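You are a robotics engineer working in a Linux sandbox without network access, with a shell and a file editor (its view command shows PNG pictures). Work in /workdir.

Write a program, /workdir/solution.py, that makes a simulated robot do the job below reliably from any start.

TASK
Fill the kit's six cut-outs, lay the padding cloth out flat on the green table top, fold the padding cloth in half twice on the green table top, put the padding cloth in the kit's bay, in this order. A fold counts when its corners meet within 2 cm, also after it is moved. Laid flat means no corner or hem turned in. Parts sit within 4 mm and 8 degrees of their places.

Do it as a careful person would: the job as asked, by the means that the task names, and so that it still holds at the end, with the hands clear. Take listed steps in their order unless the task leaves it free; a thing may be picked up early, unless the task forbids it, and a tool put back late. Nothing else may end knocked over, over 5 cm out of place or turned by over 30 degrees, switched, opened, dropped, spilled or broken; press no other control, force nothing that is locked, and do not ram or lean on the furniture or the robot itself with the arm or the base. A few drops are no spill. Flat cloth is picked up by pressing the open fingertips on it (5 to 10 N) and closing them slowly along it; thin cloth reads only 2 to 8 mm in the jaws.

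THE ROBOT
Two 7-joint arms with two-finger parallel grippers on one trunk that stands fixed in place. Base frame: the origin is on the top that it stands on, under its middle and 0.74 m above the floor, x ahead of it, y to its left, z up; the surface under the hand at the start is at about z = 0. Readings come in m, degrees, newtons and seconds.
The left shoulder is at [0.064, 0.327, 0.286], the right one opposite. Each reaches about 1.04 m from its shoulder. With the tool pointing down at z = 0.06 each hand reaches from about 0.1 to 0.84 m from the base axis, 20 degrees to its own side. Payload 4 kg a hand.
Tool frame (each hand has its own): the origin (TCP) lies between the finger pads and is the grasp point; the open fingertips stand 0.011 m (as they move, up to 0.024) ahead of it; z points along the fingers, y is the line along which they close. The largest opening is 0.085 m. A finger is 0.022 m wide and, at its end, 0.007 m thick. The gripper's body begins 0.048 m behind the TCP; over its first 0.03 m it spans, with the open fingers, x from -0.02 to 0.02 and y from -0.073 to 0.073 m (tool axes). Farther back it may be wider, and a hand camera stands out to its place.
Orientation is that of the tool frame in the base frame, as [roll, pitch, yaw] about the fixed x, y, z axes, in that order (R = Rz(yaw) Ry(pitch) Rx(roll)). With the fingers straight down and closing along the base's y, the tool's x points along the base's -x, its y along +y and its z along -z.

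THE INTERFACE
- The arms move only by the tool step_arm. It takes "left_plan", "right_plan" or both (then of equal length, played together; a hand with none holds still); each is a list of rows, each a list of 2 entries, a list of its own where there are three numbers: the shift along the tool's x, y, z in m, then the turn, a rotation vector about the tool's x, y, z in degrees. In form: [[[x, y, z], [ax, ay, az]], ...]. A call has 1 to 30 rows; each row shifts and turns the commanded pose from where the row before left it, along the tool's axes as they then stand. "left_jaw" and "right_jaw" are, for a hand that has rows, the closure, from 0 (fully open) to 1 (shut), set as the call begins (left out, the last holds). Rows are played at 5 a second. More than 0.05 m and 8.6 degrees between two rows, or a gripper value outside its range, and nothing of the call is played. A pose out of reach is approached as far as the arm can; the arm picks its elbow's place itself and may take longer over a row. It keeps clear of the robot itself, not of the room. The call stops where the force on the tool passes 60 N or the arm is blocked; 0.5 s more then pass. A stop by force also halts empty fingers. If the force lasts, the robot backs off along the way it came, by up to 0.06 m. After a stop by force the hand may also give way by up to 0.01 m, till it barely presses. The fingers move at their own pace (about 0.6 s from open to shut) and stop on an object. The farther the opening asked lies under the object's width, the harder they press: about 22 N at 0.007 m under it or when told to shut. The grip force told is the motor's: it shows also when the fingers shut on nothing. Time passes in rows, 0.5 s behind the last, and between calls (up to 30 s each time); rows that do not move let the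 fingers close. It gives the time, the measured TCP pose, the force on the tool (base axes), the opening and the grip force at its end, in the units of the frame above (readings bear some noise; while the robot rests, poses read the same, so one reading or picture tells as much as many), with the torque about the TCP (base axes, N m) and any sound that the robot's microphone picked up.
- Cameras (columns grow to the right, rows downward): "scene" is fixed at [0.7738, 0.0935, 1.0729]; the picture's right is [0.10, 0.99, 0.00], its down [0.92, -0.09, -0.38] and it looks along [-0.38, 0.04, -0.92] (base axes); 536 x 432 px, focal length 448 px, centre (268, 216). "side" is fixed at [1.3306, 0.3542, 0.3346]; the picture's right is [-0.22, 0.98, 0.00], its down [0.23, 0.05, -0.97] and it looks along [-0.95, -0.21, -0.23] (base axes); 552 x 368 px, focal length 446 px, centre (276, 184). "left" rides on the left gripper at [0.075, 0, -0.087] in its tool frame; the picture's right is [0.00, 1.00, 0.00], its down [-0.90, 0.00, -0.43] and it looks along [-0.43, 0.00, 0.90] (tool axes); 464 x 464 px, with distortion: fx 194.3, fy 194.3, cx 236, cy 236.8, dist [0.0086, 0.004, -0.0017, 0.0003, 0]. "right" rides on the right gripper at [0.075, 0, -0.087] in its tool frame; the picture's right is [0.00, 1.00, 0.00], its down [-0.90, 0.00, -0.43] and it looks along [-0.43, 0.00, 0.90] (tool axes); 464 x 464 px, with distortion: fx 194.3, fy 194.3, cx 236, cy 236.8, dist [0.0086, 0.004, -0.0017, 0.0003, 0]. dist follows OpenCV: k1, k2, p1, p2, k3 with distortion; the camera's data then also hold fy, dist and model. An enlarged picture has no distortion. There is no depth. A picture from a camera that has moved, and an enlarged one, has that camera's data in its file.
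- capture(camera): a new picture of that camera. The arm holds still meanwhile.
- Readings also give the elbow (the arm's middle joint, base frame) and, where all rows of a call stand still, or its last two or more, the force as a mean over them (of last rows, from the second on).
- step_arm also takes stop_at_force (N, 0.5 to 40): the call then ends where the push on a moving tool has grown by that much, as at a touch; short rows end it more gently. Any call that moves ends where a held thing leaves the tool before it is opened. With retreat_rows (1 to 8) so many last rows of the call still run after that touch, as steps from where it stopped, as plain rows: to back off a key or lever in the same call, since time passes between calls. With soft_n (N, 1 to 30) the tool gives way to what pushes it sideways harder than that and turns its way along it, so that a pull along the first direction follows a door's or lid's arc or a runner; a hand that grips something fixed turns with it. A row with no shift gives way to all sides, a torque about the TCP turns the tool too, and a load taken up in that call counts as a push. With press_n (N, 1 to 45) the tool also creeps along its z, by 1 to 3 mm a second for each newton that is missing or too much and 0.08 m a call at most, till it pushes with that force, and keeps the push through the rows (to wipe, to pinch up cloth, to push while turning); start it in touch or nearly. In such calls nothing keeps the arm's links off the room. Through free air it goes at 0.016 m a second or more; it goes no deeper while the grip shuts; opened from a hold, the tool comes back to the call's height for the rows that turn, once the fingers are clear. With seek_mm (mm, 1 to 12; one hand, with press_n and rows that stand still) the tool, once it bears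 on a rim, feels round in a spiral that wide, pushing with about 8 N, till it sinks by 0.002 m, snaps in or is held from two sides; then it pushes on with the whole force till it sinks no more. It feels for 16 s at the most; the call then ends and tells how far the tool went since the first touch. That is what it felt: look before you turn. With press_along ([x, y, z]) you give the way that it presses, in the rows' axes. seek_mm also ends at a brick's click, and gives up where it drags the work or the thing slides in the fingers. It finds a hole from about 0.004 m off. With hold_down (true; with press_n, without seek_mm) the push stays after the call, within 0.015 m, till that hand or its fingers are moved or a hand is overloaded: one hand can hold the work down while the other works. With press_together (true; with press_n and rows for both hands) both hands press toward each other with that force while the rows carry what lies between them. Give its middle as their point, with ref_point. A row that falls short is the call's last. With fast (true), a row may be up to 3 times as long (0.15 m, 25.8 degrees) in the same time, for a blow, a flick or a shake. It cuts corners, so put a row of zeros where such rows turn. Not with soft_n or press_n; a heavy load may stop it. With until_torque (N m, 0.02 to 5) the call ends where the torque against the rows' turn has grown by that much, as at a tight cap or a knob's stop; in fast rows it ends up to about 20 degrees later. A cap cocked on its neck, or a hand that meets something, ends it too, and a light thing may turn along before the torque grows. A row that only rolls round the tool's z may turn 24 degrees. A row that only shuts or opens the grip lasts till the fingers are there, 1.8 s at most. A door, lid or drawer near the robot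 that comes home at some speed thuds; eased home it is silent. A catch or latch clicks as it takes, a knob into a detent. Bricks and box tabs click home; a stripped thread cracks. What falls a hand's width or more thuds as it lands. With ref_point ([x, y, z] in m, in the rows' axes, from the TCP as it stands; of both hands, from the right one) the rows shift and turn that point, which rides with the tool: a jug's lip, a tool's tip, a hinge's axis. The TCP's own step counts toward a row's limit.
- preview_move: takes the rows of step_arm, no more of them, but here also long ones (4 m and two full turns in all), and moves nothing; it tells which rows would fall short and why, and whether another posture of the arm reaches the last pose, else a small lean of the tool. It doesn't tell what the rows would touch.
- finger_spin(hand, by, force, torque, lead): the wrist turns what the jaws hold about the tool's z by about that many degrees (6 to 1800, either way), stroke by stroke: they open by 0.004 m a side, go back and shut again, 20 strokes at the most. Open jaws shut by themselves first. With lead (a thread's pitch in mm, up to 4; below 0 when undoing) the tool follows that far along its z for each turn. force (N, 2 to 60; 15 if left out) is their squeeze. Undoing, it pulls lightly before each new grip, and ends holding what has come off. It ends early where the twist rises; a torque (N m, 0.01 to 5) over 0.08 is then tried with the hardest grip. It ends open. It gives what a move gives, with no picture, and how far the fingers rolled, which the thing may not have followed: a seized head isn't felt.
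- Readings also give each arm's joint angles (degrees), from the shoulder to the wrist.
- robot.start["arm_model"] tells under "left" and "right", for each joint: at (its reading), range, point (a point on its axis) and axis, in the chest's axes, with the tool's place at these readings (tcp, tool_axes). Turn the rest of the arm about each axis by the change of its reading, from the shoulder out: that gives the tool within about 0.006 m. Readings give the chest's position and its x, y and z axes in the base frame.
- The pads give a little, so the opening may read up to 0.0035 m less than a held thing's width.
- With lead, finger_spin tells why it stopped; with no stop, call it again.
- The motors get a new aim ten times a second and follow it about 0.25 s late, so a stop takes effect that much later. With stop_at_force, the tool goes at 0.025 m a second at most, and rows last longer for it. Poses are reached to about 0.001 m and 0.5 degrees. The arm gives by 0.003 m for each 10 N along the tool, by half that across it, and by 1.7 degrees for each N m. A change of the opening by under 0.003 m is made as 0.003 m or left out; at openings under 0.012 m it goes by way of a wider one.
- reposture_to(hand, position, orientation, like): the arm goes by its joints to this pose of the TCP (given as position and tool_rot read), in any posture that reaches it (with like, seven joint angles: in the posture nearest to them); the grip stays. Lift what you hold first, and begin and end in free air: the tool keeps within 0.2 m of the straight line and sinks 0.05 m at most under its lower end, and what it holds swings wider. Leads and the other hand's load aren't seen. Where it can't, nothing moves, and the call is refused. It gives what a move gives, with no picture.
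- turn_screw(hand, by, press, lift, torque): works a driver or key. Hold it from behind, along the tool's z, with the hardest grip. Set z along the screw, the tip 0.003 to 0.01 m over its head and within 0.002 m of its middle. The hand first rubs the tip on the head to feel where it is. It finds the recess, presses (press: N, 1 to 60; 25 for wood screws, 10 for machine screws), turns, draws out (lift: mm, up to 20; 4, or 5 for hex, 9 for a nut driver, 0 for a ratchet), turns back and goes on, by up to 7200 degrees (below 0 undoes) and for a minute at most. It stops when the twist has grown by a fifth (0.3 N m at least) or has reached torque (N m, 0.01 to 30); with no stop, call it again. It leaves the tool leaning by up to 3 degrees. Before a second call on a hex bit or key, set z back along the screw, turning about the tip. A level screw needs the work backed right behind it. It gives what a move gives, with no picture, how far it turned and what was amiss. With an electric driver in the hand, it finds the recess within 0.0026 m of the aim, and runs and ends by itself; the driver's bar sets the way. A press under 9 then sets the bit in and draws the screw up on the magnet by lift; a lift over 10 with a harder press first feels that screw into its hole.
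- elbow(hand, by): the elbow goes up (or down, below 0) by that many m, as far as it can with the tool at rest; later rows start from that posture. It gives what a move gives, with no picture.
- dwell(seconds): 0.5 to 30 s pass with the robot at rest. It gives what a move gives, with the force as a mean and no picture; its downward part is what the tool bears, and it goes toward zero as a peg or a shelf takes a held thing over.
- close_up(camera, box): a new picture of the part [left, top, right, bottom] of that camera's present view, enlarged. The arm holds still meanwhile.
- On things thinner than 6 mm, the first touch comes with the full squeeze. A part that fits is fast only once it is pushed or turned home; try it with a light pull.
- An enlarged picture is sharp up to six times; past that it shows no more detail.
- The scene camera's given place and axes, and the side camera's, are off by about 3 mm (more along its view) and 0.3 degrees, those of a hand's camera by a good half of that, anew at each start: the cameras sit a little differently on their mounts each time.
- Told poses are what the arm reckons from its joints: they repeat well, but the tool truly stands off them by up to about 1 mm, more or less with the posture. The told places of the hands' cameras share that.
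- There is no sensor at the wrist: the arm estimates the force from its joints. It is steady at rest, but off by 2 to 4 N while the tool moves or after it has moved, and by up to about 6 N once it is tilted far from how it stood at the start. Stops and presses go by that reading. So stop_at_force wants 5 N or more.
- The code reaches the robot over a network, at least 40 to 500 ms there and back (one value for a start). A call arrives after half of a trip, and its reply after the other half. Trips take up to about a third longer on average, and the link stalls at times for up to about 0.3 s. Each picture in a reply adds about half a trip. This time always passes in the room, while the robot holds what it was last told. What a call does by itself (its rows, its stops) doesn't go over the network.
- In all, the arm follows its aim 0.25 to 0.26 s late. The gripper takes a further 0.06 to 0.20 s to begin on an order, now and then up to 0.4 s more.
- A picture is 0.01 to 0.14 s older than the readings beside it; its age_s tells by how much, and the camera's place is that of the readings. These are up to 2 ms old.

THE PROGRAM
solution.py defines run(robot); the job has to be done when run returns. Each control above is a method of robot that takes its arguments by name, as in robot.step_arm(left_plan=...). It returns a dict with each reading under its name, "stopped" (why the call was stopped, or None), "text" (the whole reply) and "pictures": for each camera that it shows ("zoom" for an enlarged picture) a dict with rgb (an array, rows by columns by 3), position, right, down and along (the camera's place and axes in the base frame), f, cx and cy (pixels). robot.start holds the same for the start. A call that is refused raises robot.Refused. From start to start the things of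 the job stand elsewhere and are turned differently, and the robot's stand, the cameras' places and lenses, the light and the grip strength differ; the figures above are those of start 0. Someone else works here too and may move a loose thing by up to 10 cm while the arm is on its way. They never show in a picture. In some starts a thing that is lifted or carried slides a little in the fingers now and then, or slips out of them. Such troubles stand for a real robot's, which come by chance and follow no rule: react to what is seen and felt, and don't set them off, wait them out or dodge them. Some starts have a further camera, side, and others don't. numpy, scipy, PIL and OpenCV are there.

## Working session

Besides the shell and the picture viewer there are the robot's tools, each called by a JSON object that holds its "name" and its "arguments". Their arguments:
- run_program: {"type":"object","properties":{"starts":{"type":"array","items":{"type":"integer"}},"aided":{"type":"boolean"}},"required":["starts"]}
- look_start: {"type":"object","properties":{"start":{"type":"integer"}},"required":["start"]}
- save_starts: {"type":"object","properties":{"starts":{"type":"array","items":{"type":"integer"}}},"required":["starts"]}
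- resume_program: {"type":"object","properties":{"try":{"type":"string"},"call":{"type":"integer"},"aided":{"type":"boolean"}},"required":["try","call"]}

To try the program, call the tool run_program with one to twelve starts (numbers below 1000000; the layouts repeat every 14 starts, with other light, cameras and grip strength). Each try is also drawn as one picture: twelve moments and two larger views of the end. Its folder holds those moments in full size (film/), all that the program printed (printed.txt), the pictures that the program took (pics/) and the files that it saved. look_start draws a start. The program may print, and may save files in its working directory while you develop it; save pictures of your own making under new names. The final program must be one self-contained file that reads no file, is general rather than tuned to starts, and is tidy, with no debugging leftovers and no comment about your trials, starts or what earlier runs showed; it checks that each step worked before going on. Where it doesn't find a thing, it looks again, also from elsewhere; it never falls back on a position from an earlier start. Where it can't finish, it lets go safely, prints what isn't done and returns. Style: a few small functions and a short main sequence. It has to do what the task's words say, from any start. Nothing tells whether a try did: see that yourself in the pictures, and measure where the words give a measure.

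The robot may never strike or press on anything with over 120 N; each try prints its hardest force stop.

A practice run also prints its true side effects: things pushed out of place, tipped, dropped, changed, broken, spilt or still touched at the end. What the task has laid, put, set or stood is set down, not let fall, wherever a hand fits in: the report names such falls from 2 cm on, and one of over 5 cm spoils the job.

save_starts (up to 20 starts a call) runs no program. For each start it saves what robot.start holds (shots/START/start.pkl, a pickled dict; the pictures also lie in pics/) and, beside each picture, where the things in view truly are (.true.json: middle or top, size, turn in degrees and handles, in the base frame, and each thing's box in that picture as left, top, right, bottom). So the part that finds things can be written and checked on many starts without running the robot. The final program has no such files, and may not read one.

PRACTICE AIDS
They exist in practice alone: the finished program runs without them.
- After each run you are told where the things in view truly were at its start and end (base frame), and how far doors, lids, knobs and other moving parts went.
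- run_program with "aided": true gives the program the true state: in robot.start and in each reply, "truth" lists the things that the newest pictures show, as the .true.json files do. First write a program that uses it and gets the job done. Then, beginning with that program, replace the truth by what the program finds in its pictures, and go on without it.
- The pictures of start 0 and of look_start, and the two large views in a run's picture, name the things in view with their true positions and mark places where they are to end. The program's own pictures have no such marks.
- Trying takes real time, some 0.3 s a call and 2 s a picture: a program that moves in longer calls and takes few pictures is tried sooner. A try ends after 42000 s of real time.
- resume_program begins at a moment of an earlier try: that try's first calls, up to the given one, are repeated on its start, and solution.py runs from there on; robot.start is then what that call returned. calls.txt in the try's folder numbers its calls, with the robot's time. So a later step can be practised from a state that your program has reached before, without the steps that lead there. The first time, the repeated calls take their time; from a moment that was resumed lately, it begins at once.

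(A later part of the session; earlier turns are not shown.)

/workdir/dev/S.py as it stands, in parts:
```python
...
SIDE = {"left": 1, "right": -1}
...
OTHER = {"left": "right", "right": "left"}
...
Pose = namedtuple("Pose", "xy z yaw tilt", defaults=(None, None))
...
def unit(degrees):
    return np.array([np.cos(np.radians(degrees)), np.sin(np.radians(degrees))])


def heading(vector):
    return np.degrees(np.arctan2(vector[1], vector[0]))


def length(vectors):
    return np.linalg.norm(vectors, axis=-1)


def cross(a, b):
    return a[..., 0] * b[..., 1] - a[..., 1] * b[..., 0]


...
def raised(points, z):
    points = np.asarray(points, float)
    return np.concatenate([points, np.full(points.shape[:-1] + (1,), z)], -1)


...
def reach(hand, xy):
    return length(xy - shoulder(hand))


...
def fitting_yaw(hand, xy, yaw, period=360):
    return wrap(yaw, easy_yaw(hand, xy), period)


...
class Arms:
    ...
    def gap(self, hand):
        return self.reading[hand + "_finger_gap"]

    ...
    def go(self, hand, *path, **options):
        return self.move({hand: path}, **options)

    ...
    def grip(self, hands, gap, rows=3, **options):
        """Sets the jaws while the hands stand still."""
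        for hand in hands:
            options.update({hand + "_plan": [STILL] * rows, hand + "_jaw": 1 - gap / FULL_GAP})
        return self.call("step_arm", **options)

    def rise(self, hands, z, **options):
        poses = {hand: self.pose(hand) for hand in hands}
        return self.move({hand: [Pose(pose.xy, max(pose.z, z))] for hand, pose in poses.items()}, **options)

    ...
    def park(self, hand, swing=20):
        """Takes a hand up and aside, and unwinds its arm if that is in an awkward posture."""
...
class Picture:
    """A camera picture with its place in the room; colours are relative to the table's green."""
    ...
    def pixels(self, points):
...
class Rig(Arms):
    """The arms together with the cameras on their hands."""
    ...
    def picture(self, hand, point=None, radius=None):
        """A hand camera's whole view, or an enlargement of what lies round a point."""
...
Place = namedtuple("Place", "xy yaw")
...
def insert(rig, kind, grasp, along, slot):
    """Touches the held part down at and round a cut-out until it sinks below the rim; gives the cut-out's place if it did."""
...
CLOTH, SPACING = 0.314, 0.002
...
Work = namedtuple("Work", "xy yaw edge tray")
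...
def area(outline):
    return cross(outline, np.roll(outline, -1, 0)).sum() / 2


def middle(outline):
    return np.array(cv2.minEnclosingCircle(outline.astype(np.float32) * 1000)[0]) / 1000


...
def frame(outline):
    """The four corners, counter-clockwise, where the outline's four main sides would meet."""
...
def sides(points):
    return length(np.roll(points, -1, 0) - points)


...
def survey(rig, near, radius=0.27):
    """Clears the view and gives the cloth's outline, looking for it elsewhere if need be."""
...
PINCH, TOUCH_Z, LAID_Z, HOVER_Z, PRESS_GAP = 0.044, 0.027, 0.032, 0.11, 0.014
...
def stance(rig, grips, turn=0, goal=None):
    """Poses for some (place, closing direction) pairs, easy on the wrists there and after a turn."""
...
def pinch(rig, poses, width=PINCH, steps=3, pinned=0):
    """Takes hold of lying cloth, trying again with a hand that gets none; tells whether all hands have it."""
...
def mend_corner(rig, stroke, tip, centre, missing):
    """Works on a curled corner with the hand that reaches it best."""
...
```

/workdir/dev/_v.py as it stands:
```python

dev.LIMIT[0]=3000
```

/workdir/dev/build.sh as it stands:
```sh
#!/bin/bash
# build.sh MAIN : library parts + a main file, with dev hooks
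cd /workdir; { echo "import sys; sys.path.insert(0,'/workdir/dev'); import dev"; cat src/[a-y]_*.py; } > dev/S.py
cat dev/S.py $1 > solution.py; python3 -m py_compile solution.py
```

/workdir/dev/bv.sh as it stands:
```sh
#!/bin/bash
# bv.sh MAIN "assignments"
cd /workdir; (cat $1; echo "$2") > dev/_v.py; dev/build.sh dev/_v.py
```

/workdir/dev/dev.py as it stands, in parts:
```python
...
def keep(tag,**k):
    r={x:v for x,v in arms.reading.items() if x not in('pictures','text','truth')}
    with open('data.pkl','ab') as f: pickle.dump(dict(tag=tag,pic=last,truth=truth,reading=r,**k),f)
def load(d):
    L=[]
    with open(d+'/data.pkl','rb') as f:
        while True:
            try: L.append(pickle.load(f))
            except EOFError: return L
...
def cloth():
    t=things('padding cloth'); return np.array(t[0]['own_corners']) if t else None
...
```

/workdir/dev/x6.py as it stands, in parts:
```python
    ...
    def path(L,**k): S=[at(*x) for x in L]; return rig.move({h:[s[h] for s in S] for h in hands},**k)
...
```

```bash
cd /workdir; cat dev/t20.py; grep -E "SURVEY|frame|_corner|stretched" runs/095_start34/log.txt | sed -n '8,60p' | sed -E 's/open.*//' | cut -c1-140
```

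```text
# corner states at SURVEYs of open cloth with call numbers
import sys,glob; sys.path.insert(0,'/workdir/dev')
from S import *
for a in sys.argv[2:]:
  for d in sorted(glob.glob('/workdir/runs/'+a),key=lambda d:int(d.split('start')[-1])):
    calls=[l.split() for l in open(d+'/calls.txt') if l[0].isdigit()]
    times={int(l.split()[0]) for l in open(d+'/log.txt') if 'SURVEY' in l or sys.argv[1]=='all' and 'survey area' in l}
    out=[]
    for r in dev.load(d):
        if r['tag']!='cloth' or r['outline'] is None or round(r['reading']['time']) not in times or area(r['outline'])<0.9*CLOTH**2: continue
        o=r['outline']; F=frame(o); T=o[np.argmax(o@(F-F.mean(0)).T,0)]
        C=np.array([t for t in r['truth'] if t['name']=='padding cloth'][0]['own_corners']); idx=[length(F-c[:2]).argmin() for c in C]
        n=[c[0] for c in calls if abs(float(c[1])-r['reading']['time'])<0.06]
        out.append('t%d#%s '%(r['reading']['time'],n[-1] if n else '?')+' '.join('e%d/m%d/z%d'%(1000*length(F[i]-c[:2]),1000*length(F[i]-T[i]),1000*c[2]) for i,c in zip(idx,C)))
    print(d.split('/')[-1],'\n   '+'\n   '.join(out[:int(sys.argv[1])] if sys.argv[1]!='all' else out))
  807   # stretched 25 (172 158 3) (158 -155 1) (469 -176 1) (482 138 1) 
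  824 frame [318. 314. 315. 317.] [450. 444.] hems [313. 309. 314. 312.] missing [4. 2. 4. 6.]
  976   # SURVEY area 0.30 (488 -39 9) (484 -32 1) (434 -120 1) (444 -112 1) 
 1110   # SURVEY area 0.56 (398 63 1) (242 -160 1) (448 -6 1) (303 214 1) 
 1166   # SURVEY area 0.90 (198 155 8) (231 -155 1) (500 -141 1) (487 139 1) 
 1166 frame [298. 306. 299. 291.] [428. 416.] hems [293. 292. 312. 271.] missing [ 4. 10.  5. 24.]
 1183   # iron_corner c1@18mm (198 155 8) (226 -156 0) (500 -141 1) (487 139 1) 
 1197 frame [297. 308. 304. 289.] [430. 418.] hems [292. 293. 312. 276.] missing [ 3. 10.  6. 16.]
 1210   # unroll_corner c1@17mm (192 149 7) (208 -166 1) (505 -140 1) (487 139 1) 
 1225 frame [306. 309. 317. 305.] [435. 440.] hems [294. 297. 315. 301.] missing [12. 11.  2.  8.]
 1247   # iron_corner c2@0mm (192 150 6) (207 -165 2) (505 -152 1) (487 139 1) 
 1260 frame [311. 309. 316. 306.] [438. 439.] hems [304. 298. 315. 297.] missing [ 4. 10.  2.  8.]
 1277   # iron_corner c3@19mm (192 150 6) (207 -165 2) (505 -151 1) (487 140 0) 
 1289 frame [311. 310. 316. 305.] [438. 441.] hems [305. 297. 316. 298.] missing [ 4. 12.  2.  7.]
 1298   # stretched 29 (192 150 6) (207 -165 2) (505 -151 1) (487 140 1) 
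 1313 frame [312. 310. 316. 305.] [437. 441.] hems [306. 298. 315. 298.] missing [ 4. 11.  1.  7.]
 1329   # stretched 28 (192 149 7) (202 -166 2) (515 -150 1) (487 140 1) 
 1350 frame [313. 307. 316. 318.] [443. 444.] hems [305. 297. 317. 313.] missing [ 7. 10.  2.  7.]
 1366   # stretched 21 (193 148 7) (203 -166 2) (516 -154 1) (487 144 1) 
 1383 frame [317. 310. 313. 321.] [443. 449.] hems [314. 298. 315. 314.] missing [ 3. 12.  2.  7.]
 1438   # SURVEY area 0.99 (168 158 13) (173 -146 1) (482 -152 1) (460 148 1) 
 1438 frame [320. 307. 307. 317.] [443. 441.] hems [315. 294. 307. 309.] missing [ 4. 14.  3.  8.]
 1455   # iron_corner c3@22mm (168 158 13) (173 -146 1) (482 -152 1) (461 147 1) 
 1468 frame [321. 307. 306. 317.] [443. 441.] hems [315. 294. 307. 309.] missing [ 5. 14.  4.  7.]
 1480   # unroll_corner c3@2mm (179 174 9) (189 -134 1) (498 -134 1) (479 166 1) 
 1491 frame [319. 315. 312. 317.] [446. 447.] hems [315. 302. 308. 310.] missing [ 3. 14.  1.  8.]
 1507   # iron_corner c3@24mm (179 174 9) (189 -134 1) (498 -134 1) (478 165 1) 
 1519 frame [320. 314. 312. 317.] [447. 447.] hems [316. 301. 309. 309.] missing [ 2. 14.  1.  8.]
 1531   # unroll_corner c3@3mm (196 191 9) (207 -117 1) (516 -115 1) (496 185 1) 
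 1544 frame [320. 315. 312. 317.] [446. 447.] hems [316. 301. 308. 309.] missing [ 2. 14.  1.  8.]
 1560   # iron_corner c3@23mm (196 191 9) (207 -117 1) (516 -115 1) (495 185 1) 
 1571 frame [320. 314. 312. 317.] [447. 447.] hems [315. 301. 309. 309.] missing [ 4. 14.  1.  8.]
 1580   # stretched 25 (196 191 9) (207 -117 1) (516 -115 1) (495 185 1) 
 1595 frame [320. 314. 312. 317.] [447. 446.] hems [314. 301. 310. 309.] missing [ 4. 14.  1.  8.]
 1658   # SURVEY area 1.01 (483 161 10) (174 149 2) (169 -149 1) (469 -137 1) 
 1658 frame [314. 316. 317. 319.] [448. 447.] hems [300. 317. 297. 316.] missing [14.  2. 15.  5.]
 1687   # iron_corner c1@2mm (483 161 10) (171 161 1) (169 -149 1) (469 -137 1) 
 1701 frame [314. 317. 317. 318.] [449. 446.] hems [300. 313. 309. 317.] missing [16.  3.  4.  3.]
 1724   # iron_corner c3@26mm (483 161 10) (171 160 2) (169 -149 1) (468 -137 1) 
 1738 frame [314. 317. 316. 317.] [448. 446.] hems [299. 315. 307. 315.] missing [15.  2.  5.  5.]
 1757   # unroll_corner c3@2mm (502 143 8) (189 143 2) (186 -164 1) (488 -157 1) 
 1770 frame [317. 316. 317. 317.] [450. 446.] hems [302. 314. 307. 316.] missing [16.  1.  4.  6.]
 1794   # iron_corner c3@26mm (502 144 9) (189 143 2) (186 -164 1) (487 -156 1) 
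 1806 frame [316. 315. 317. 318.] [450. 446.] hems [300. 314. 307. 317.] missing [17.  1.  4.  6.]
 1827   # unroll_corner c3@5mm (525 121 8) (212 121 2) (208 -185 1) (509 -179 1) 
 1840 frame [317. 316. 316. 319.] [450. 447.] hems [300. 317. 305. 318.] missing [17.  1.  5.  6.]
 1863   # iron_corner c3@26mm (526 119 9) (214 120 2) (208 -186 1) (508 -180 1) 
 1875 frame [316. 317. 316. 318.] [449. 447.] hems [302. 315. 304. 316.] missing [16.  2.  5.  7.]
 1891   # stretched 24 (526 124 7) (213 120 2) (209 -186 1) (508 -178 1) 
 1908 frame [318. 317. 315. 318.] [446. 450.] hems [318. 317. 304. 300.] missing [19.  1.  4.  7.]
 1925   # stretched 26 (526 121 7) (213 120 2) (204 -187 1) (505 -179 1) 
 1946 frame [318. 316. 314. 317.] [442. 452.] hems [302. 315. 307. 317.] missing [16.  3.  4.  3.]
 2004   # SURVEY area 1.00 (483 155 4) (186 141 1) (175 -162 1) (480 -132 4) 
```

```bash
cd /workdir; cat > dev/t21.py <<'E'
# effect of each corner stroke
import sys,glob,re; sys.path.insert(0,'/workdir/dev')
from S import *
R={}
for a in sys.argv[1:]:
  for d in sorted(glob.glob('/workdir/runs/'+a),key=lambda d:int(d.split('start')[-1])):
    views=[r for r in dev.load(d) if r['tag']=='cloth' and r['outline'] is not None]
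    def st(r,k):
        o=r['outline']; F=frame(o); T=o[np.argmax(o@(F-F.mean(0)).T,0)]
        C=np.array([t for t in r['truth'] if t['name']=='padding cloth'][0]['own_corners']); i=length(F-C[k,:2]).argmin()
        return '%d/%d/%d'%(1000*length(F[i]-C[k,:2]),1000*length(F[i]-T[i]),1000*C[k,2])
    L=open(d+'/log.txt').read().split('\n'); chain={}; out=[]
    times=[int(l.split()[0]) for l in L if 'survey area' in l.lower()]
    for l in L:
        if 'SURVEY' in l:
            out+=['c%d %s'%(k,v) for k,v in chain.items()]; chain={}
        m=re.search(r'^ *(\d+) +# (iron|unroll|flip|wipe)\w* c(\d)',l)
        if m:
            t,k=int(m[1]),int(m[3]); tb=max(x for x in times if x<=t); ta=min([x for x in times if x>t],default=None)
            if ta is None: continue
            b=min(views,key=lambda r:abs(r['reading']['time']-tb)); a_=min(views,key=lambda r:abs(r['reading']['time']-ta))
            chain[k]=chain.get(k,'t%d '%tb+st(b,k))+' %s '%m[2][0]+st(a_,k)
    out+=['c%d %s'%(k,v) for k,v in chain.items()]
    print(d.split('/')[-1]); print('\n'.join('   '+o for o in out))
E
python3 dev/t21.py '095_*'
```

```text
095_start28
   c3 t1077 30/18/24 i 9/4/12
   c1 t1115 25/16/1 i 26/17/1 u 25/18/1 i 26/18/1 u 26/18/1 i 25/17/1
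   c1 t1379 25/15/1 i 25/15/1 u 25/16/1 i 25/16/1 u 25/15/1 i 25/15/1
   c1 t1633 26/17/1 i 25/18/1 u 25/19/1 i 25/17/1 u 26/19/1
   c1 t1934 24/18/1 i 25/17/1 u 24/19/1 i 25/19/1 u 25/18/1
   c0 t2212 12/11/1 i 2/2/1 u 45/0/1
   c1 t2273 29/12/1 i 30/15/1 u 31/17/1 i 32/18/1 u 31/16/1 i 31/16/1
   c3 t2636 23/14/18 i 8/2/13
   c1 t2674 24/14/1 i 28/13/1 u 30/13/1 i 32/16/1 u 34/21/1 i 34/20/1
   c1 t2872 25/11/3 i 29/15/1 u 31/19/1 i 32/18/1 u 32/19/1
095_start29
   c3 t409 21/14/1 i 21/16/1 u 20/15/1 i 19/16/1 u 20/16/1 i 21/15/1
   c3 t814 15/11/1 i 16/13/1 u 17/14/1 i 17/15/1 u 16/12/1 i 18/13/1
   c1 t1086 8/12/2 i 0/4/1
   c3 t1111 18/12/1 i 19/14/1 u 18/13/1 i 19/12/1 u 19/13/1 i 20/12/1
095_start30
   c3 t530 38/20/1 i 29/29/1 u 32/28/1
   c3 t740 10/11/1 i 14/24/1 u 16/16/1
   c3 t962 16/14/7 i 11/9/6
   c2 t2006 23/18/1 i 6/7/1
   c3 t2038 18/10/19 i 11/9/5
   c3 t2752 17/15/10 i 29/26/5
095_start31
   c1 t798 14/12/7 i 5/4/1
   c3 t900 23/13/15 i 10/5/14
   c0 t1303 10/11/1 i 11/12/1
   c1 t1373 57/28/1 i 59/30/1 u 58/27/1
   c1 t1496 37/18/1 i 31/16/1 u 32/14/1 i 24/7/1
   c0 t1585 9/11/1 i 6/7/1
   c2 t1720 17/11/1 i 8/9/1
   c1 t1756 39/10/2 i 48/22/1 u 56/29/1 i 55/26/1 u 51/21/1
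   c1 t1929 42/23/1 i 39/20/1 u 21/5/1
   c0 t1986 12/16/1 i 10/11/1
   c3 t2594 14/16/1 i 4/3/1
   c1 t2622 20/12/17 i 7/4/9
095_start32
   c0 t551 36/27/2 i 36/30/7 u 6/8/15
   c3 t686 29/20/1 i 29/20/1 u 31/20/1 i 29/18/1 u 28/17/1 i 29/18/1
   c3 t952 25/15/1 i 26/16/1 u 25/17/1
   c3 t1141 23/17/1 i 24/17/1 u 24/17/1 i 24/17/1 u 24/18/1
095_start33

095_start34
   c1 t758 14/18/1 i 6/6/1
   c1 t1166 22/24/1 i 15/16/2 u 7/8/2
   c2 t1225 10/12/1 i 5/4/1
   c3 t1260 20/9/1 i 21/11/1
   c3 t1438 22/13/1 i 23/13/1 u 24/14/1 i 23/14/1 u 23/14/1 i 22/13/1
   c1 t1658 14/15/2 i 3/3/2
   c3 t1701 25/15/1 i 26/15/1 u 26/16/1 i 26/16/1 u 26/16/1 i 26/15/1
   c1 t2004 13/16/1 i 10/9/1
   c3 t2044 31/14/4 i 34/18/1 u 34/19/1 i 34/19/1 u 35/20/1
   c3 t2242 36/21/1 i 37/20/2 u 38/22/2 i 36/21/2 u 36/20/2
   c1 t2832 36/23/1 i 41/27/1 u 43/21/1 i 44/27/1 u 26/2/-16
   c1 t3011 33/14/1 i 40/22/1 u 40/19/4
095_start35
   c3 t513 45/29/16 i 14/3/21
   c2 t551 18/18/4 i 13/14/1 u 6/10/2
   c1 t643 36/24/9 i 38/27/10 u 50/36/11
   c1 t821 50/34/3 i 50/37/8
   c1 t916 51/31/4 i 51/43/7
095_start36
   c1 t436 18/13/3 i 18/14/2 u 10/9/1
   c2 t1100 38/23/1 i 32/17/1 u 24/13/1 i 19/7/1 u 28/16/1 i 27/13/1
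   c3 t1186 17/12/3 i 7/6/1
   c1 t1243 9/11/1 i 5/6/1
   c3 t1547 33/19/1 i 29/17/1 u 14/11/1
   c1 t1617 11/12/1 i 4/6/1
095_start37

095_start38
   c1 t520 39/24/1 i 37/24/1 u 44/29/1 i 38/24/1 u 6/6/1
   c1 t1061 44/28/23 i 11/6/18
   c3 t1099 16/12/6 i 16/13/1 u 15/12/1
095_start41
   c0 t564 18/11/24 i 8/1/18
```

```bash
cd /workdir; cat > dev/t22.py <<'E'
# history of grips and corner states after each lay
import sys,glob,re; sys.path.insert(0,'/workdir/dev')
from S import *
for a in sys.argv[1:]:
  for d in sorted(glob.glob('/workdir/runs/'+a),key=lambda d:int(d.split('start')[-1])):
    views=[r for r in dev.load(d) if r['tag']=='cloth' and r['outline'] is not None]
    def st(r,k):
        o=r['outline']; F=frame(o); T=o[np.argmax(o@(F-F.mean(0)).T,0)]
        C=np.array([t for t in r['truth'] if t['name']=='padding cloth'][0]['own_corners']); i=length(F-C[k,:2]).argmin()
        return '%d/%d'%(1000*length(F[i]-C[k,:2]),1000*C[k,2])
    o=[]; held=[]
    for l in open(d+'/log.txt'):
        if re.search(r'\d hem \[',l): held=[int(x) for x in re.findall(r'c(\d)@',l)]; o.append('H%d%d'%tuple(held))
        elif re.search(r'\d take ',l): o.append('T'+re.search(r'c(\d@\d+)',l)[1]); held=[]
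        elif 'trailing' in l: o.append('t'+re.search(r'c(\d@\d+)',l)[1])
        elif 'FLAT' in l: o.append('FLAT')
        elif 'SURVEY' in l and held:
            r=min(views,key=lambda r:abs(r['reading']['time']-int(l.split()[0])))
            if area(r['outline'])>0.8*CLOTH**2: o.append('['+' '.join(('*' if k in held else '')+st(r,k) for k in range(4))+']')
    print(d.split('/')[-1],' '.join(o))
E
python3 dev/t22.py '095_*' '093_*'
```

```text
095_start28 T0@38 t2@4 H30 H01 T2@28 t0@9 t2@3 H21 T2@29 t0@5 t2@1 T3@13 t0@12 t2@2 T2@29 t0@3 t2@3 H23 [5/5 25/1 *9/2 *30/24] H30 [*3/8 25/1 6/6 *13/5] H23 [4/1 26/1 *6/1 *7/16] H23 [3/1 24/1 *1/6 *4/13] H01 [*12/1 *22/2 2/5 7/15] T3@25 t1@10 t3@1 H23 [8/1 24/1 *3/5 *23/18] H01 [*3/6 *25/3 14/1 11/15] H23
095_start29 T2@31 t0@1 t2@4 H12 [4/13 *6/2 *4/15 21/1] H30 [*1/9 3/1 5/9 *15/1] H12 [2/11 *8/2 *11/17 18/1] FLAT
095_start30 T0@36 t2@3 H23 [3/1 72/3 *4/1 *38/1] H12 H30 [*4/2 6/1 6/1 *10/1] H12 [2/1 *5/1 *1/1 16/7] FLAT T2@27 t0@0 H03 [*4/12 3/1 5/9 *16/20] FLAT T3@103 T1@27 t3@54 t1@8 H12 [56/5 *17/3 *14/1 35/5] H01 [*49/12 *14/21 8/1 51/6] H12 [7/7 *9/1 *23/1 18/19] FLAT T3@181 T0@14 t2@13 t0@2 H01 [*2/1 *19/16 8/1 17/10] T0@49 t2@7 t0@4 T1@26 t3@2 t1@7
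095_start31 T3@9 t1@9 t3@3 T3@27 t1@1 H21 [2/3 *14/7 *16/3 23/42] FLAT T2@126 t3@4 t1@15 H21 [10/1 *27/1 *1/6 14/15] H03 [*6/1 37/1 4/8 *12/16] H21 [9/1 *38/1 *17/1 17/16] H03 [*10/1 42/1 3/3 *14/16] FLAT T1@121 T3@106 T1@8 t3@7 H23 [9/12 19/17 *7/27 *14/1] FLAT
095_start32 T2@29 t0@1 t2@1 T2@31 t0@3 t2@5 H10 [*36/2 *17/1 10/1 28/1] H21 [6/8 *12/3 *7/1 29/1] H10 [*4/11 *16/1 6/1 25/1] H10 [*2/9 *13/10 2/1 23/1] FLAT
095_start33 T2@33 t0@2 t2@2 T2@36 t0@4 t2@12 T3@24 t1@3 H03 [*5/1 5/7 7/14 *5/15] FLAT
095_start34 T0@39 t2@1 t0@11 T0@25 t2@0 H23 [3/2 14/1 *17/1 *18/1] FLAT T2@128 t1@1 t3@13 H23 [2/8 22/1 *3/1 *21/1] H01 [*2/13 *7/1 4/1 22/1] H12 [5/10 *14/2 *4/1 25/1] H30 [*8/4 13/1 4/1 *31/4] H12 [7/6 *15/1 *7/1 36/1] T0@25 t2@5 t0@1 H03 T0@23 t2@10 t0@9 H01 [*9/12 *42/1 1/1 52/3] H23 [6/11 36/1 *0/1 *39/3] H01 [*5/1 *33/1 7/5 33/15] H23
095_start35 T0@31 t2@2 t0@3 H10 [*7/1 *27/18 16/4 45/16] H32 [9/1 48/11 *3/6 *24/25] H03 [*6/1 50/3 4/2 *16/19] H32 [3/1 51/4 *9/5 *32/23] H10 [*9/1 *55/9 6/6 25/23] T0@26 t2@6
095_start36 T2@30 t0@1 t2@5 H12 [5/17 *18/3 *8/1 4/1] FLAT T1@175 t3@5 t2@103 t3@3 H23 [17/21 73/6 *53/1 *17/1] H30 [*13/15 8/1 38/1 *20/2] H12 [7/12 *18/1 *21/1 79/3] H01 [*10/22 *12/1 9/9 33/1] FLAT
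095_start37 T2@29 t0@3 t2@8 H12 T2@37 t0@1 T3@65 t1@16
095_start38 T2@93 t0@52 t2@4 H10 [*13/1 *39/1 6/1 11/14] FLAT T2@10 t2@5 t0@5 H30 [*2/3 44/23 1/5 *16/6] FLAT
095_start41 T2@29 t0@1 t2@2 H23 [18/24 7/13 *3/12 *13/15] FLAT
093_start0 T0@36 t2@6 T2@29 t0@15 t2@2 H12 [3/6 *10/1 *4/10 30/1] H01 [*40/8 *52/7 3/3 23/17] H32 [5/16 8/13 *2/2 *20/24] FLAT
093_start2 T0@30 t2@3 t0@0 T0@29 t2@3 t0@4 T2@30 t0@8 t2@2 T2@30 t0@4 t2@7 H32 [7/8 16/16 *1/12 *10/5] FLAT T0@183 T1@31 t3@4 t1@13 H23 [18/2 31/1 *3/1 *31/1] H01 [*8/1 *27/1 6/1 29/1] H12
093_start4 T2@28 t0@0 t2@4 T2@29 t0@2 t2@2 T2@33 t0@4 t2@7 T0@59 t2@1 t0@9 T0@19 t2@4 T0@10 t2@4 t0@3 H30 [*9/1 37/1 1/10 *16/24] H23 [8/11 33/16 *50/15 *36/25] H10 [*8/9 *19/19 2/1 3/1] FLAT
093_start5 T2@29 t0@5 t2@11 T3@21 t1@0 t3@3 H23 [9/20 1/1 *2/13 *4/14] FLAT T1@126 t0@1 t2@2 H32 T0@28 t2@7 t0@2 T0@31 t2@19 H12 [42/1 *18/1 *15/17 53/25] H12 [39/1 *21/2 *3/10 55/25] H12 [5/8 *43/3 *48/16 51/6] H10 [*12/15 *28/5 36/1 50/20] H12 [3/9 *47/7 *35/1 48/21] T0@32 t2@4 t0@4
093_start6 T0@41 t2@0 t0@3 H12 H30 [*5/1 14/22 6/9 *11/1] FLAT
093_start7 T0@28 t2@1 H21 T2@25 t0@2 T2@32 t0@11 t2@7 T0@29 t2@1 t0@0 T2@34 t1@23 t3@23 T3@28 t1@19 t3@16 H03 [*10/3 36/1 2/11 *27/18] H32 [10/1 38/15 *27/16 *41/21] H01 [*6/4 *33/22 5/7 27/1] H30 [*38/3 28/1 4/5 *46/16] H32 T2@24 t0@7
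093_start8 T2@29 t0@3 t2@1 H12 [8/15 *18/1 *24/1 30/1] H01 [*5/14 *16/3 4/6 30/1] H12 [3/1 *44/4 *35/4 22/12] H03 [*8/1 12/22 5/12 *12/16] FLAT
093_start9 T2@29 t0@3 t2@4 H12 T0@24 t2@6 t0@4 H21 [14/12 *49/10 *33/5 3/8] H30 [*32/17 15/13 1/1 *40/18] H21 [4/11 *39/17 *36/3 49/1] H12 [2/1 *21/16 *9/1 45/22] H03 [*56/3 5/1 3/15 *44/22] T0@35 t2@4 t0@0 H10 [*7/1 *13/15 5/1 34/18] H21 [7/15 *43/13 *49/5 13/1] H30
093_start10 T0@37 t2@1 H23 [33/1 7/1 *8/3 *10/1] H01 [*35/3 *37/3 7/5 9/10] H32 [16/22 5/13 *10/12 *13/11] FLAT
093_start11 T3@10 t1@3 t3@2 H23 [2/1 33/3 *26/34 *27/1] H01 [*40/5 *44/19 1/4 30/12] H32 [19/1 30/10 *44/3 *38/21] H01 [*9/1 *14/14 5/6 21/1] H23 [8/12 6/1 *30/16 *45/12] T1@25 t3@19 t1@11
093_start12 T0@39 t2@1 H21 [4/11 *19/1 *7/3 7/1] H32 [2/1 7/12 *59/5 *48/6] H01 [*7/1 *55/1 58/5 48/6] H23 H01 [*9/2 *26/1 5/9 11/19] T0@27 t2@2 t0@5 T0@20 t2@12 t0@5 T0@29 t2@18 T0@30 t2@11 t0@6 T0@19 t2@15 T0@28 t2@1 t0@6 T0@22 t2@6 t0@8 H10
093_start13 T0@37 t2@1 H12 T0@27 T0@77 t3@24 t1@0 H12 [3/1 *13/3 *10/1 30/12] H01 H10 T2@27 t0@4 t2@2 T2@32 t0@7 t2@3 T0@31 t2@6 t0@6 H10 [*15/3 *12/3 6/12 50/21] H21 H30 [*2/12 20/7 5/1 *18/12] H12
```

```bash
cd /workdir; cat > dev/t23.py <<'E'
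import sys,glob,re
import numpy as np
for a in sys.argv[1:]:
  for d in sorted(glob.glob('/workdir/runs/'+a),key=lambda d:int(d.split('start')[-1])):
    L=open(d+'/log.txt').read().split('\n')
    for i,l in enumerate(L):
        if 'RESULT fold1' in l:
            B=L[i:i+22]; j=[k for k,x in enumerate(B) if 'RESULT fold2' in x]
            if not j: continue
            B=B[:j[0]+1]; T='\n'.join(B)
            p=re.findall(r'pinched \[\[(\w+) ([\d.]+) ([\d.]+) ([\d.]+)',T); pr=re.findall(r'pressed \[\[\w+ ([\d.]+) ([\d.]+)',T)
            print(d.split('/')[-1],'call',re.search(r'calls (\d+)',T)[1],l.split('fold1')[1],'e',re.search(r' e \[(.*?)\]',T)[1],'| pr',' '.join('/'.join(x) for x in pr),'|',' '.join('/'.join(x[1:]) for x in p),(re.search(r'gaps (.*)',T) or [0,0])[1],'->',B[-1].split()[-1])
E
python3 dev/t23.py '086_*' '093_*' '095_*'; grep -l "hold_down" dev/x*.py
```

```text
086_start1 call 448  [5 6] e -71. -74. -80. -75. | pr 0.024/8 0.0237/7.9 | 0.0044/5.2/0.0269 0.0064/17.8/0.0269 [0.0044 0.0059] -> 13
086_start2 call 815  [4 13] e -76. -74. -75. -76. | pr 0.0244/6.9 0.0241/8.3 | 0.0055/4.4/0.0274 0.0065/6.7/0.0273 [0.0055 0.0065] -> 10
086_start3 call 380  [4 4] e -75. -71. -74. -74. | pr 0.0246/7.6 0.0235/7.8 | 0.004/24.2/0.0277 0.0036/2.2/0.0272 [0.004 0.0025] -> 22
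086_start7 call 440  [13 16] e -69. -68. -77. -68. | pr 0.0244/7.5 0.0237/8.1 | 0.0048/2.1/0.0273 0.0052/4.9/0.027 [0.0036 0.0052] -> 26
086_start9 call 406  [14 15] e -71. -76. -68. -77. | pr 0.0239/8.6 0.0244/7.6 | 0.0029/43.7/0.0272 0.0025/43.2/0.0276 [0.0029 0.0025] -> 114
086_start9 call 589  [8 20] e -74. -68. -76. -63. | pr 0.0244/10 0.0243/9.8 | 0.0021/43.3/0.0268 0.0051/35.8/0.0273 [0.0021 0.0051] -> 19
086_start13 call 477  [8 13] e -77. -76. -68. -75. | pr 0.024/8.7 0.0237/8 | 0.0044/5.1/0.0272 0.0076/26.7/0.0291 [0.004 0.0044] -> 17
093_start0 call 457  [14 20] e -73. -76. -77. -73. | pr 0.0243/7.2 0.0238/8 | 0.006/3.1/0.0276 0.0064/12.6/0.0271 [0.004 0.0064] -> 21
093_start2 call 572  [9 16] e -73. -71. -71. -79. | pr 0.0243/7.3 0.024/7.4 | 0.0035/22.8/0.0273 0.0045/7.3/0.0271 [0.0035 0.0045] -> 25
093_start4 call 748  [7 24] e -65. -70. -80. -74. | pr 0.0236/7.5 0.0237/8 | 0.0033/38.1/0.0264 0.0068/9.3/0.0294 [0.0033 0.004] -> 28
093_start5 call 374  [6 8] e -71. -76. -76. -75. | pr 0.0235/7 0.0239/8.8 | 0.0024/23.5/0.0265 0.0024/23.6/0.0273 [0.002 0.0024] -> 238
093_start6 call 508  [9 14] e -66. -75. -76. -73. | pr 0.0237/6.7 0.0238/8.5 | 0.0048/8.2/0.0273 0.006/20.4/0.0309 [0.0043 0.0041] -> 21
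093_start8 call 467  [10 13] e -67. -80. -82. -76. | pr 0.0237/6.4 0.0235/7.9 | 0.0052/4.3/0.0271 0.0028/37.5/0.0268 [0.0048 0.0028] -> 23
093_start10 call 559  [16 17] e -68. -65. -76. -73. | pr 0.0244/7.1 0.0239/7.8 | 0.0047/8.7/0.0273 0.004/10.7/0.0269 [0.0047 0.004] -> 23
095_start29 call 734  [11 18] e -62. -73. -70. -70. | pr 0.0237/6.8 0.0238/8.4 | 0.0036/24.1/0.0271 0.0064/2.6/0.0276 [0.0036 0.004] -> 12
095_start30 call 521  [13 13] e -69. -74. -63. -67. | pr 0.0242/9 0.0237/8 | 0.0036/21.1/0.0275 0.0031/20.3/0.0271 [0.0036 0.0024] -> 148
095_start30 call 703  [10 14] e -78. -75. -73. -74. | pr 0.0241/8 0.0236/7.6 | 0.0036/21.1/0.0273 0.0024/21/0.0269 [0.0036 0.0024] -> 87
095_start30 call 1025  [5 15] e -67. -75. -78. -74. | pr 0.0242/5.8 0.0237/7.3 | 0.0048/4.3/0.0272 0.0029/20.9/0.0273 [0.0043 0.0029] -> 34
095_start31 call 500  [3 12] e -74. -77. -77. -73. | pr 0.0239/8.5 0.0238/7.5 | 0.0055/4.4/0.0268 0.0023/39.3/0.0269 [0.0027 0.0023] -> 114
095_start31 call 1075  [8 16] e -74. -77. -78. -73. | pr 0.0241/8.1 0.024/7.4 | 0.0031/39.6/0.0269 0.0023/40.3/0.0272 [0.0031 0.0023] -> 15
095_start31 call 1393  [8 15] e -71. -72. -80. -77. | pr 0.0242/6.3 0.0237/7.9 | 0.0031/40/0.0267 0.0023/39.7/0.0271 [0.0031 0.0023] -> 22
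095_start32 call 732  [7 16] e -77. -70. -72. -75. | pr 0.0242/5.8 0.0241/7.7 | 0.004/27.1/0.0274 0.0059/11/0.0275 [0.0035 0.0059] -> 11
095_start33 call 394  [6 9] e -79. -77. -72. -74. | pr 0.0238/7.6 0.0236/8.7 | 0.0053/7.2/0.0274 0.0068/6.3/0.0267 [0.0047 0.0065] -> 12
095_start34 call 455  [9 11] e -70. -70. -78. -77. | pr 0.0245/7.2 0.0239/8.8 | 0.0024/42.1/0.0275 0.0024/42.1/0.0267 [0.0024 0.0021] -> 101
095_start36 call 322  [15 15] e -72. -80. -71. -69. | pr 0.0239/6.9 0.0236/7.9 | 0.0043/5/0.0272 0.0065/3.9/0.0267 [0.0043 0.004] -> 20
095_start36 call 932  [10 13] e -71. -75. -77. -65. | pr 0.0236/6.3 0.0236/8 | 0.0025/36/0.0271 0.0037/35.8/0.0273 [0.0019 0.0031] -> 17
095_start38 call 417  [17 23] e -73. -79. -62. -79. | pr 0.0243/9.1 0.0238/7.9 | 0.002/41.5/0.0272 0.0043/6.7/0.0272 [0.002 0.0043] -> 26
095_start38 call 651  [7 11] e -75. -73. -79. -77. | pr 0.0244/6.4 0.0236/7.7 | 0.0053/6/0.0272 0.0059/7.7/0.0269 [0.0053 0.0056] -> 13
095_start41 call 383  [11 18] e -68. -74. -77. -72. | pr 0.0241/7.9 0.0236/7.9 | 0.004/8.4/0.027 0.0064/23.9/0.0298 [0.004 0.0045] -> 22
dev/x22.py
```

```bash
cd /workdir; cat dev/x22.py | cut -c1-220; echo ------; cat dev/x21.py | cut -c1-220 | head -40
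```

```text
def run(robot):
    rig=Rig(robot); dev.RESUMED[0]=True; dev.YAW[0]=45
    tray=Place(np.array([0.594,0.311]),45); edge=Place(np.array([0.4843,-0.1228]),135); work=Work(np.array([0.3461,0.079]),45,edge,tray)
    end=Place(edge.xy+0.15*unit(edge.yaw),edge.yaw)
    centre=np.array([0.3493+DX,0.0885]); line=90.35
    turn, beyond = edge.yaw - 90 - line, edge.xy - 0.03 * unit(edge.yaw)
    poses = stance(rig, {hand: (centre + SIDE[hand] * (0.08 - inset) * unit(line), line + 90) for hand, inset in INSETS.items()}, turn, edge.xy)
    stops = [(beyond, 0.05, 0)] + [(xy, 0.05, by) for xy, by in track(edge, end)]
    stops[-1] = stops[-1][0], LAID_Z, stops[-1][2]
    come_down(rig,poses,WIDTH); dev.log(INSETS,WIDTH,STEPS,FORCE,LIFT,DX)
    L=lambda i,j:round(1000*length(dev.cloth()[i,:2]-dev.cloth()[j,:2]))
    rig.grip(['right'],WIDTH,rows=5,press_n=FORCE,hold_down=True)
    gather(rig,['left'],WIDTH,5,8); dev.cl('spine'); p=rig.pose('left')
    rig.go('left',p._replace(xy=p.xy-(LIFT**2/0.26)*unit(line),z=p.z+LIFT),step=0.012,settle=2); dev.cl('lifted'); G=[]
    for k,gap in enumerate(np.linspace(WIDTH,0.005,STEPS+1)[1:]):
        rig.grip(['right'],gap,rows=2,press_n=FORCE); G.append((round(rig.gap('right')*1000),round(rig.force('right')[2]),L(0,1),L(2,3)))
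    dev.log(G)
    q=rig.pose('right'); rig.go('right',q._replace(z=q.z+0.0022)); rig.grip(['right'],0,rows=4); dev.cl('pinched')
    rig.move({'left':[Pose(p.xy,0.06)],'right':[Pose(q.xy,0.06)]},step=0.012)
    hang(rig,beyond,0.2,turn); carry(rig,SIDE,stops,step=0.015,settle=1); slip_off(rig,SIDE,end.yaw); dev.result('fold2'); dev.peek(rig,'side',0.12)
------

def run(robot):
    rig=Rig(robot); dev.RESUMED[0]=True; dev.YAW[0]=45
    xy=np.array([0.3493+DX,0.0885+0.08-INSET]); hem=np.array([0.3493,0.0085]); L=lambda i,j:round(1000*length(dev.cloth()[i,:2]-dev.cloth()[j,:2]))
    rig.park('left')
    pose=Pose(xy,TOUCH_Z,270)
    rig.travel('right',Pose(hem+(0,-0.16),0.2,90),Pose(hem+(0,-0.13),0.05,90,np.array([0,-35])),gap=0.085)
    def see(): rig.picture('right',raised(hem,0.02),0.09); dev.keep('peek'); dev.log(L(0,1),L(2,3),np.round(dev.cloth()[:,:2].ravel()*1000))
    pinch(rig,{'left':pose},WIDTH,6); see()
    for z,lean in ((0.04,0),(0.055,0),(0.07,0),(0.07,15),(0.085,15),(0.1,15),(0.12,15)):
        rig.go('left',Pose(xy,z,270,np.array([0,lean])),step=0.012,settle=2); see()
```

```bash
cd /workdir; grep -A22 -E "^ *1112 RESULT" runs/095_start30/log.txt | cut -c1-170 | head -12; ls runs/095_start30/pics | head -5; ls runs/095_start30/pics | wc -l; python3 dev/vw.py 4 300 cloth,peek '095_start30@16:24'; du -sh runs; df -h /workdir | tail -1
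```

```text
 1112 RESULT fold1 [13 13]
 1112   # folded (148 -127 13) (378 -339 2) (390 -337 5) (159 -134 10) open 0.49 top 0.023 sides [312 13 308 13] diag [320 300]
 1112 CHECK excess [-7.  5.  9. -3.] astray 8 missing [1 1 7 11] calls 521
 1112 fold at [0.3489 0.0923] 93.05 -48.05 [n [-158.  154.  162. -146.] e [-69. -74. -63. -67.]] [273 273] calls 521
 1130   pressed [[left 0.0242 9 [-0.4409 10.6914]]]
 1140   pinched [[left 0.0036 21.1 0.0275 [0.3459 0.1572] 272.9]]
 1144   pressed [[right 0.0237 8 [-0.082  -0.3054]]]
 1156   pinched [[right 0.0031 20.3 0.0271 [0.3521 0.0269] 273.3]]
 1157   # pinched (174 -146 11) (364 -326 3) (378 -327 5) (182 -138 11) open 0.43 top 0.053 sides [262 14 273 11] diag [274 262]
 1164   gaps [0.0036 0.0024]
 1164   # hang (194 -445 40) (191 -453 39) (298 -486 -28) (274 -431 -3) open 0.1 top 0.193 sides [9 130 64 92] diag [130 96]
 1172   # laid (185 -317 1) (183 -336 1) (304 -404 8) (274 -376 10) open 0.32 top 0.027 sides [19 139 41 107] diag [148 100]
000_left.json
000_left.png
000_right.json
000_right.png
000_scene.json
334
7.3G	runs
/dev/vda        252G  8.9G   73G  11% /
```

View /workdir/dev/m1.png

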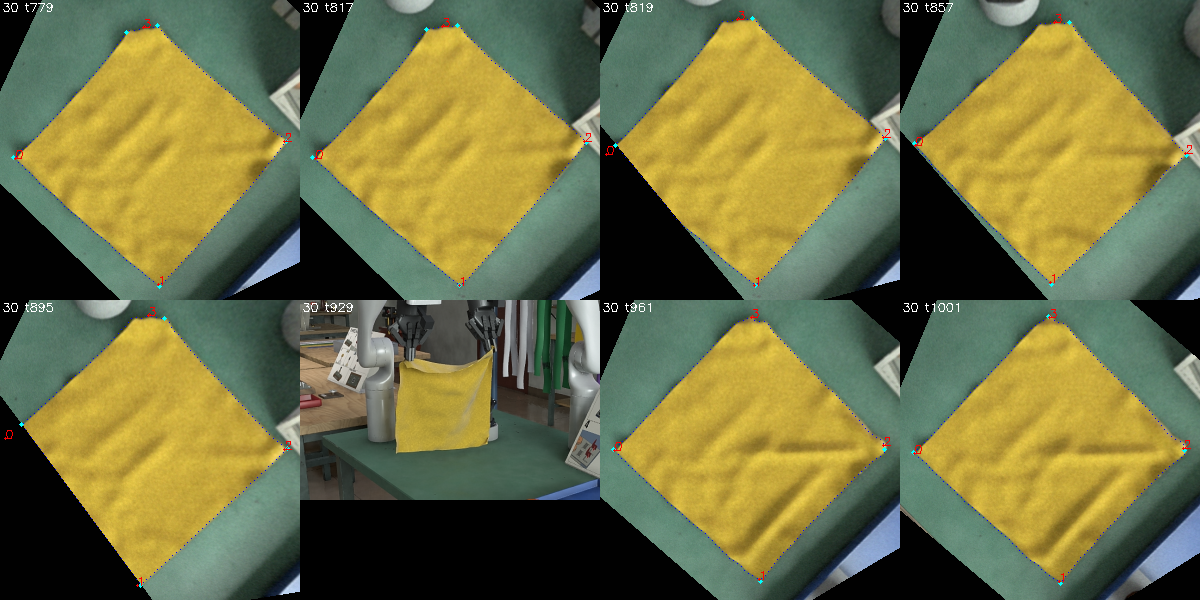

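```bash
cd /workdir; cat > /tmp/a.py <<'E'
import sys,glob; sys.path.insert(0,'/workdir/dev')
from S import *
n=0;bad=0
for d in sorted(glob.glob('/workdir/runs/095*')):
  o=[]
  for r in dev.load(d):
    if r['tag']!='cloth' or r['outline'] is None: continue
    p=Picture(r['pic']); uv=p.pixels(raised(r['outline'],0)); H,W=p.rgb.shape[:2]; m=min(uv.min(),(np.array([W,H])-uv).min()); n+=1
    if m<4:
        bad+=1; o.append('%d%s'%(r['reading']['time'],r['hand'][0]))
        if 'start30' in d and bad<99 and r['reading']['time']<900: print(r['reading']['time'],r['c'],r['half'],middle(r['outline']),r['reading']['left_position'],r['reading']['left_tool_rot'],p.position)
  print(d[-7:],' '.join(o))
print(n,bad)
E
python3 /tmp/a.py
```

```text
start28 276l 309r 354l 509l 549r 592l 678r 714l 765l 798r 840l 884l 928l 968r 1014l 1015l 1807l 1840l 1873l 2110l 2145l 2421l 2446l 2476r 2522l 2566l
start29 225l 262r 298l 622l 653l 686l 720l 753l 1023l
357.2 [0.3461 0.079 ] 0.29000000000000004 [ 0.1565 -0.045 ] [0.3235, 0.0979, 0.3921] [-179.8, 4.7, -41.5] [0.3848 0.0442 0.4728]
395.8 [ 0.3323 -0.0026] 0.22 [0.2912 0.0878] [0.3323, 0.3066, 0.0439] [179.7, -0.1, -89.6] [0.3292 0.0358 0.3776]
460.3 [0.3461 0.079 ] 0.29000000000000004 [0.2693 0.0117] [0.3248, 0.0974, 0.3913] [-180.0, 4.7, -41.1] [0.3867 0.0445 0.4719]
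611.5 [0.3401 0.1437] 0.29000000000000004 [0.3285 0.157 ] [0.3165, 0.1596, 0.392] [179.9, 14.2, -33.8] [0.3941 0.1074 0.4579]
819.4 [0.2754 0.0696] 0.29000000000000004 [0.2814 0.0771] [0.2578, 0.0914, 0.3916] [-180.0, 13.2, -50.6] [0.3167 0.0201 0.4592]
857.9 [0.2814 0.0771] 0.29000000000000004 [0.2539 0.0688] [0.2626, 0.0984, 0.391] [179.9, 14.0, -49.1] [0.3243 0.0283 0.4576]
895.1 [0.2539 0.0688] 0.29000000000000004 [0.2606 0.0781] [0.2362, 0.0911, 0.3913] [-179.9, 16.0, -53.4] [0.2937 0.0145 0.454 ]
start30 357l 395r 460l 611l 819l 857l 895l 1249r 1298l 1670l 1712l 1756r 2545l 2589l 2635r 2683l 2829r 2870l 2920l 2962l 3004r
start31 559r 1123r 2309l 2376l 2379l
start32 244l 277r 362l 444r 487l
start33 246l 279r 318l 363l 365l 407l 448r 492l 526r 572l
start34 529l 573r 653r 1009r 1049l 2419l 2463r 2611l 2655r
start35 324l 358r 398l 1048r
start36 242l 281r 323l 367l 368l 815l 849r 892l 931r 979l
start37 239l 276r 311l 357l 408l 446l 521r
start38 321l 367l 410r 457l 908r 956l 1000l
start41 421l 459r
483 115
```

```bash
cd /workdir; python3 dev/t20.py 2 '095_start29' '095_start32' '095_start28' '095_start38' '095_start36'; grep -E "^ *409 " runs/095_start29/log.txt | cut -c1-150; grep -E "^ *(686|551) .*SURVEY" runs/095_start32/log.txt | cut -c1-150; grep CLOTH runs/095_start29/log.txt runs/095_start32/log.txt | cut -c1-300; cat dev/t18.py; python3 dev/t18.py '095_start29@0:1'
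```

```text
095_start29 
   t409#236 e4/m4/z13 e6/m10/z2 e4/m2/z15 e21/m14/z1
   t814#434 e1/m1/z9 e3/m4/z1 e5/m5/z9 e15/m11/z1
095_start32 
   t686#373 e6/m3/z8 e12/m8/z3 e7/m4/z1 e29/m20/z1
   t952#516 e4/m1/z11 e16/m15/z1 e6/m4/z1 e25/m15/z1
095_start28 
   t1077#581 e5/m5/z5 e25/m16/z1 e9/m8/z2 e30/m18/z24
   t1379#736 e3/m3/z8 e25/m15/z1 e6/m3/z6 e13/m12/z5
095_start38 
   t520#278 e13/m3/z1 e39/m24/z1 e6/m7/z1 e11/m9/z14
   t1060#554 e2/m5/z3 e44/m28/z23 e1/m1/z5 e16/m11/z6
095_start36 
   t436#245 e5/m1/z17 e18/m13/z3 e8/m7/z1 e4/m4/z1
   t1099#601 e13/m8/z15 e8/m9/z1 e38/m23/z1 e20/m11/z2
  409   # SURVEY area 0.95 (144 -356 13) (453 -342 2) (452 -54 15) (165 -60 1) open 0.95 top 0.015 sides [310 287 287 297] diag [431 403]
  409 frame [297. 300. 313. 315.] [430. 437.] hems [288. 297. 297. 311.] missing [11.  2. 15.  5.]
  551   # SURVEY area 0.90 (449 -30 2) (451 -325 1) (151 -349 1) (192 -54 1) open 0.87 top 0.023 sides [295 301 298 259] diag [436 375]
  686   # SURVEY area 0.97 (152 -22 8) (448 -34 3) (465 -337 1) (172 -319 1) open 0.94 top 0.015 sides [297 304 293 298] diag [444 397]
runs/095_start29/log.txt:  214 CLOTH calls 139 [[0.3461 0.075 ] 45 [[ 0.4783 -0.1208] 135] [[0.594 0.312] 45]]
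runs/095_start32/log.txt:  235 CLOTH calls 145 [[0.3461 0.079 ] 45 [[ 0.4843 -0.1228] 135] [[0.594 0.312] 45]]
import sys,glob; sys.path.insert(0,'/workdir/dev')
from S import *
# corner zooms of nearly open cloth
tiles=[]
for r in sys.argv[1:]:
    r,_,sl=r.partition('@')
    D=[d for d in dev.load('runs/'+r) if d['tag']=='cloth' and d['outline'] is not None and area(d['outline'])>0.9*CLOTH**2]
    if sl: D=eval('D['+sl+']')
    for d in D:
        t=[t for t in d['truth'] if t['name']=='padding cloth'][0]; C=np.array(t['own_corners'])
        p=Picture(d['pic'],1.0); F=frame(d['outline']); T=d['outline'][np.argmax(d['outline']@(F-F.mean(0)).T,0)]
        for k,c in enumerate(C):
            i=length(F-c[:2]).argmin(); e=length(F[i]-c[:2])
            if e<0.013: continue
            out=unit(heading(F[i]-F.mean(0))); g=np.linspace(-0.045,0.045,200); ctr=F[i]-0.025*out
            X=ctr+g[None,:,None]*unit(heading(out)-90)-g[:,None,None]*out
            im=np.nan_to_num(np.exp(p.colours(raised(X,0.003),0.5))); im=np.clip(im/np.percentile(im[...,0],95)*235,0,255).astype(np.uint8)[...,::-1].copy()
            px=lambda q:(int(100+(q-ctr)@unit(heading(out)-90)/0.00045),int(100-(q-ctr)@out/0.00045))
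            cv2.circle(im,px(c[:2]),3,(0,0,255),-1); cv2.circle(im,px(F[i]),3,(255,255,0),-1)
            cv2.putText(im,'%s t%d c%d z%d e%d m%d'%(r[9:],d['reading']['time'],k,c[2]*1000,e*1000,1000*length(F[i]-T[i])),(2,12),0,0.4,(255,255,255))
            tiles.append(im)
n=9; tiles=tiles[:54]; tiles+=[np.zeros_like(tiles[0])]*(-len(tiles)%n)
cv2.imwrite('dev/m1.png',np.vstack([np.hstack(tiles[i:i+n]) for i in range(0,len(tiles),n)]))
```

```bash
cd /workdir; cat > dev/x30.py <<'E'

def state(rig,tag):
    o=survey(rig,WORK.xy); F=frame(o); T=o[np.argmax(o@(F-F.mean(0)).T,0)]; C=dev.cloth(); idx=[length(F-c[:2]).argmin() for c in C]
    dev.log(tag,' '.join('%d/%d/%d'%(1000*length(F[i]-c[:2]),1000*length(F[i]-T[i]),1000*c[2]) for i,c in zip(idx,C)),'hems',np.round(sides(T)*1000))
    return F[idx],length(F-T)[idx]
def hook(rig,k,tip,centre,m,D,W,lift,lean,run,low,back):
    out=unit(heading(tip-centre)); hand=min(SIDE,key=lambda h:abs(reach(h,tip)-0.5)); rig.park(OTHER[hand]); G=[]
    xy=tip-(m+D)*out; pose=stance(rig,{hand:(xy,heading(out)+90)})[hand]
    def note(tag,pic=True):
        c=dev.cloth()[k]; p=rig.pose(hand); G.append('%s hand %d/%d tip %d/%d/%d;'%(tag,1000*(p.xy-tip)@out,1000*p.z,1000*(c[:2]-p.xy)@out,1000*cross(out,c[:2]-p.xy),1000*c[2]))
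        if pic: rig.picture(hand,raised(p.xy+0.01*out,0.02),0.06); dev.keep('peek')
    pose=pose._replace(yaw=fitting_yaw(hand,xy,heading(out)+180))
    if not pinch(rig,{hand:pose},W): dev.log('no pinch')
    note('pinched %.1f'%(rig.gap(hand)*1000))
    rig.go(hand,pose._replace(z=TOUCH_Z+lift),step=0.008,settle=2); note('up')
    top=Pose(xy,TOUCH_Z+lift,pose.yaw,-lean*out); rig.go(hand,top,settle=2); note('lean')
    for s in (0.33,0.66,1):
        rig.go(hand,Pose(xy-s*run*out,top.z+(low-top.z)*min(1,s*1.3),pose.yaw,-lean*(1-s)*out+back*s*out),step=0.004,settle=2); note('in')
    p=rig.pose(hand); rig.grip([hand],0.03); note('open'); rig.rise([hand],0.07,step=0.012); note('off',False); dev.log(*G)
def run(robot):
    rig=Rig(robot); dev.RESUMED[0]=True; dev.YAW[0]=45
    F,M=state(rig,'start')
    for op,k,*a in SEQ:
        dev.log(op,k,a)
        if op=='I': mend_corner(rig,iron_corner,F[k],F.mean(0),M[k])
        elif op=='U': mend_corner(rig,unroll_corner,F[k],F.mean(0),M[k])
        else: hook(rig,k,F[k],F.mean(0),M[k],*a)
        F,M=state(rig,'after')
tray=Place(np.array([0.594,0.311]),45); edge=Place(np.array([0.4843,-0.1228]),135); WORK=Work(np.array([0.3461,0.079]),45,edge,tray)
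E
dev/bv.sh dev/x30.py "SEQ=[('K',3,0.026,0.04,0.03,25,0.03,0.029,0)]"
```

```text
(no output)
```

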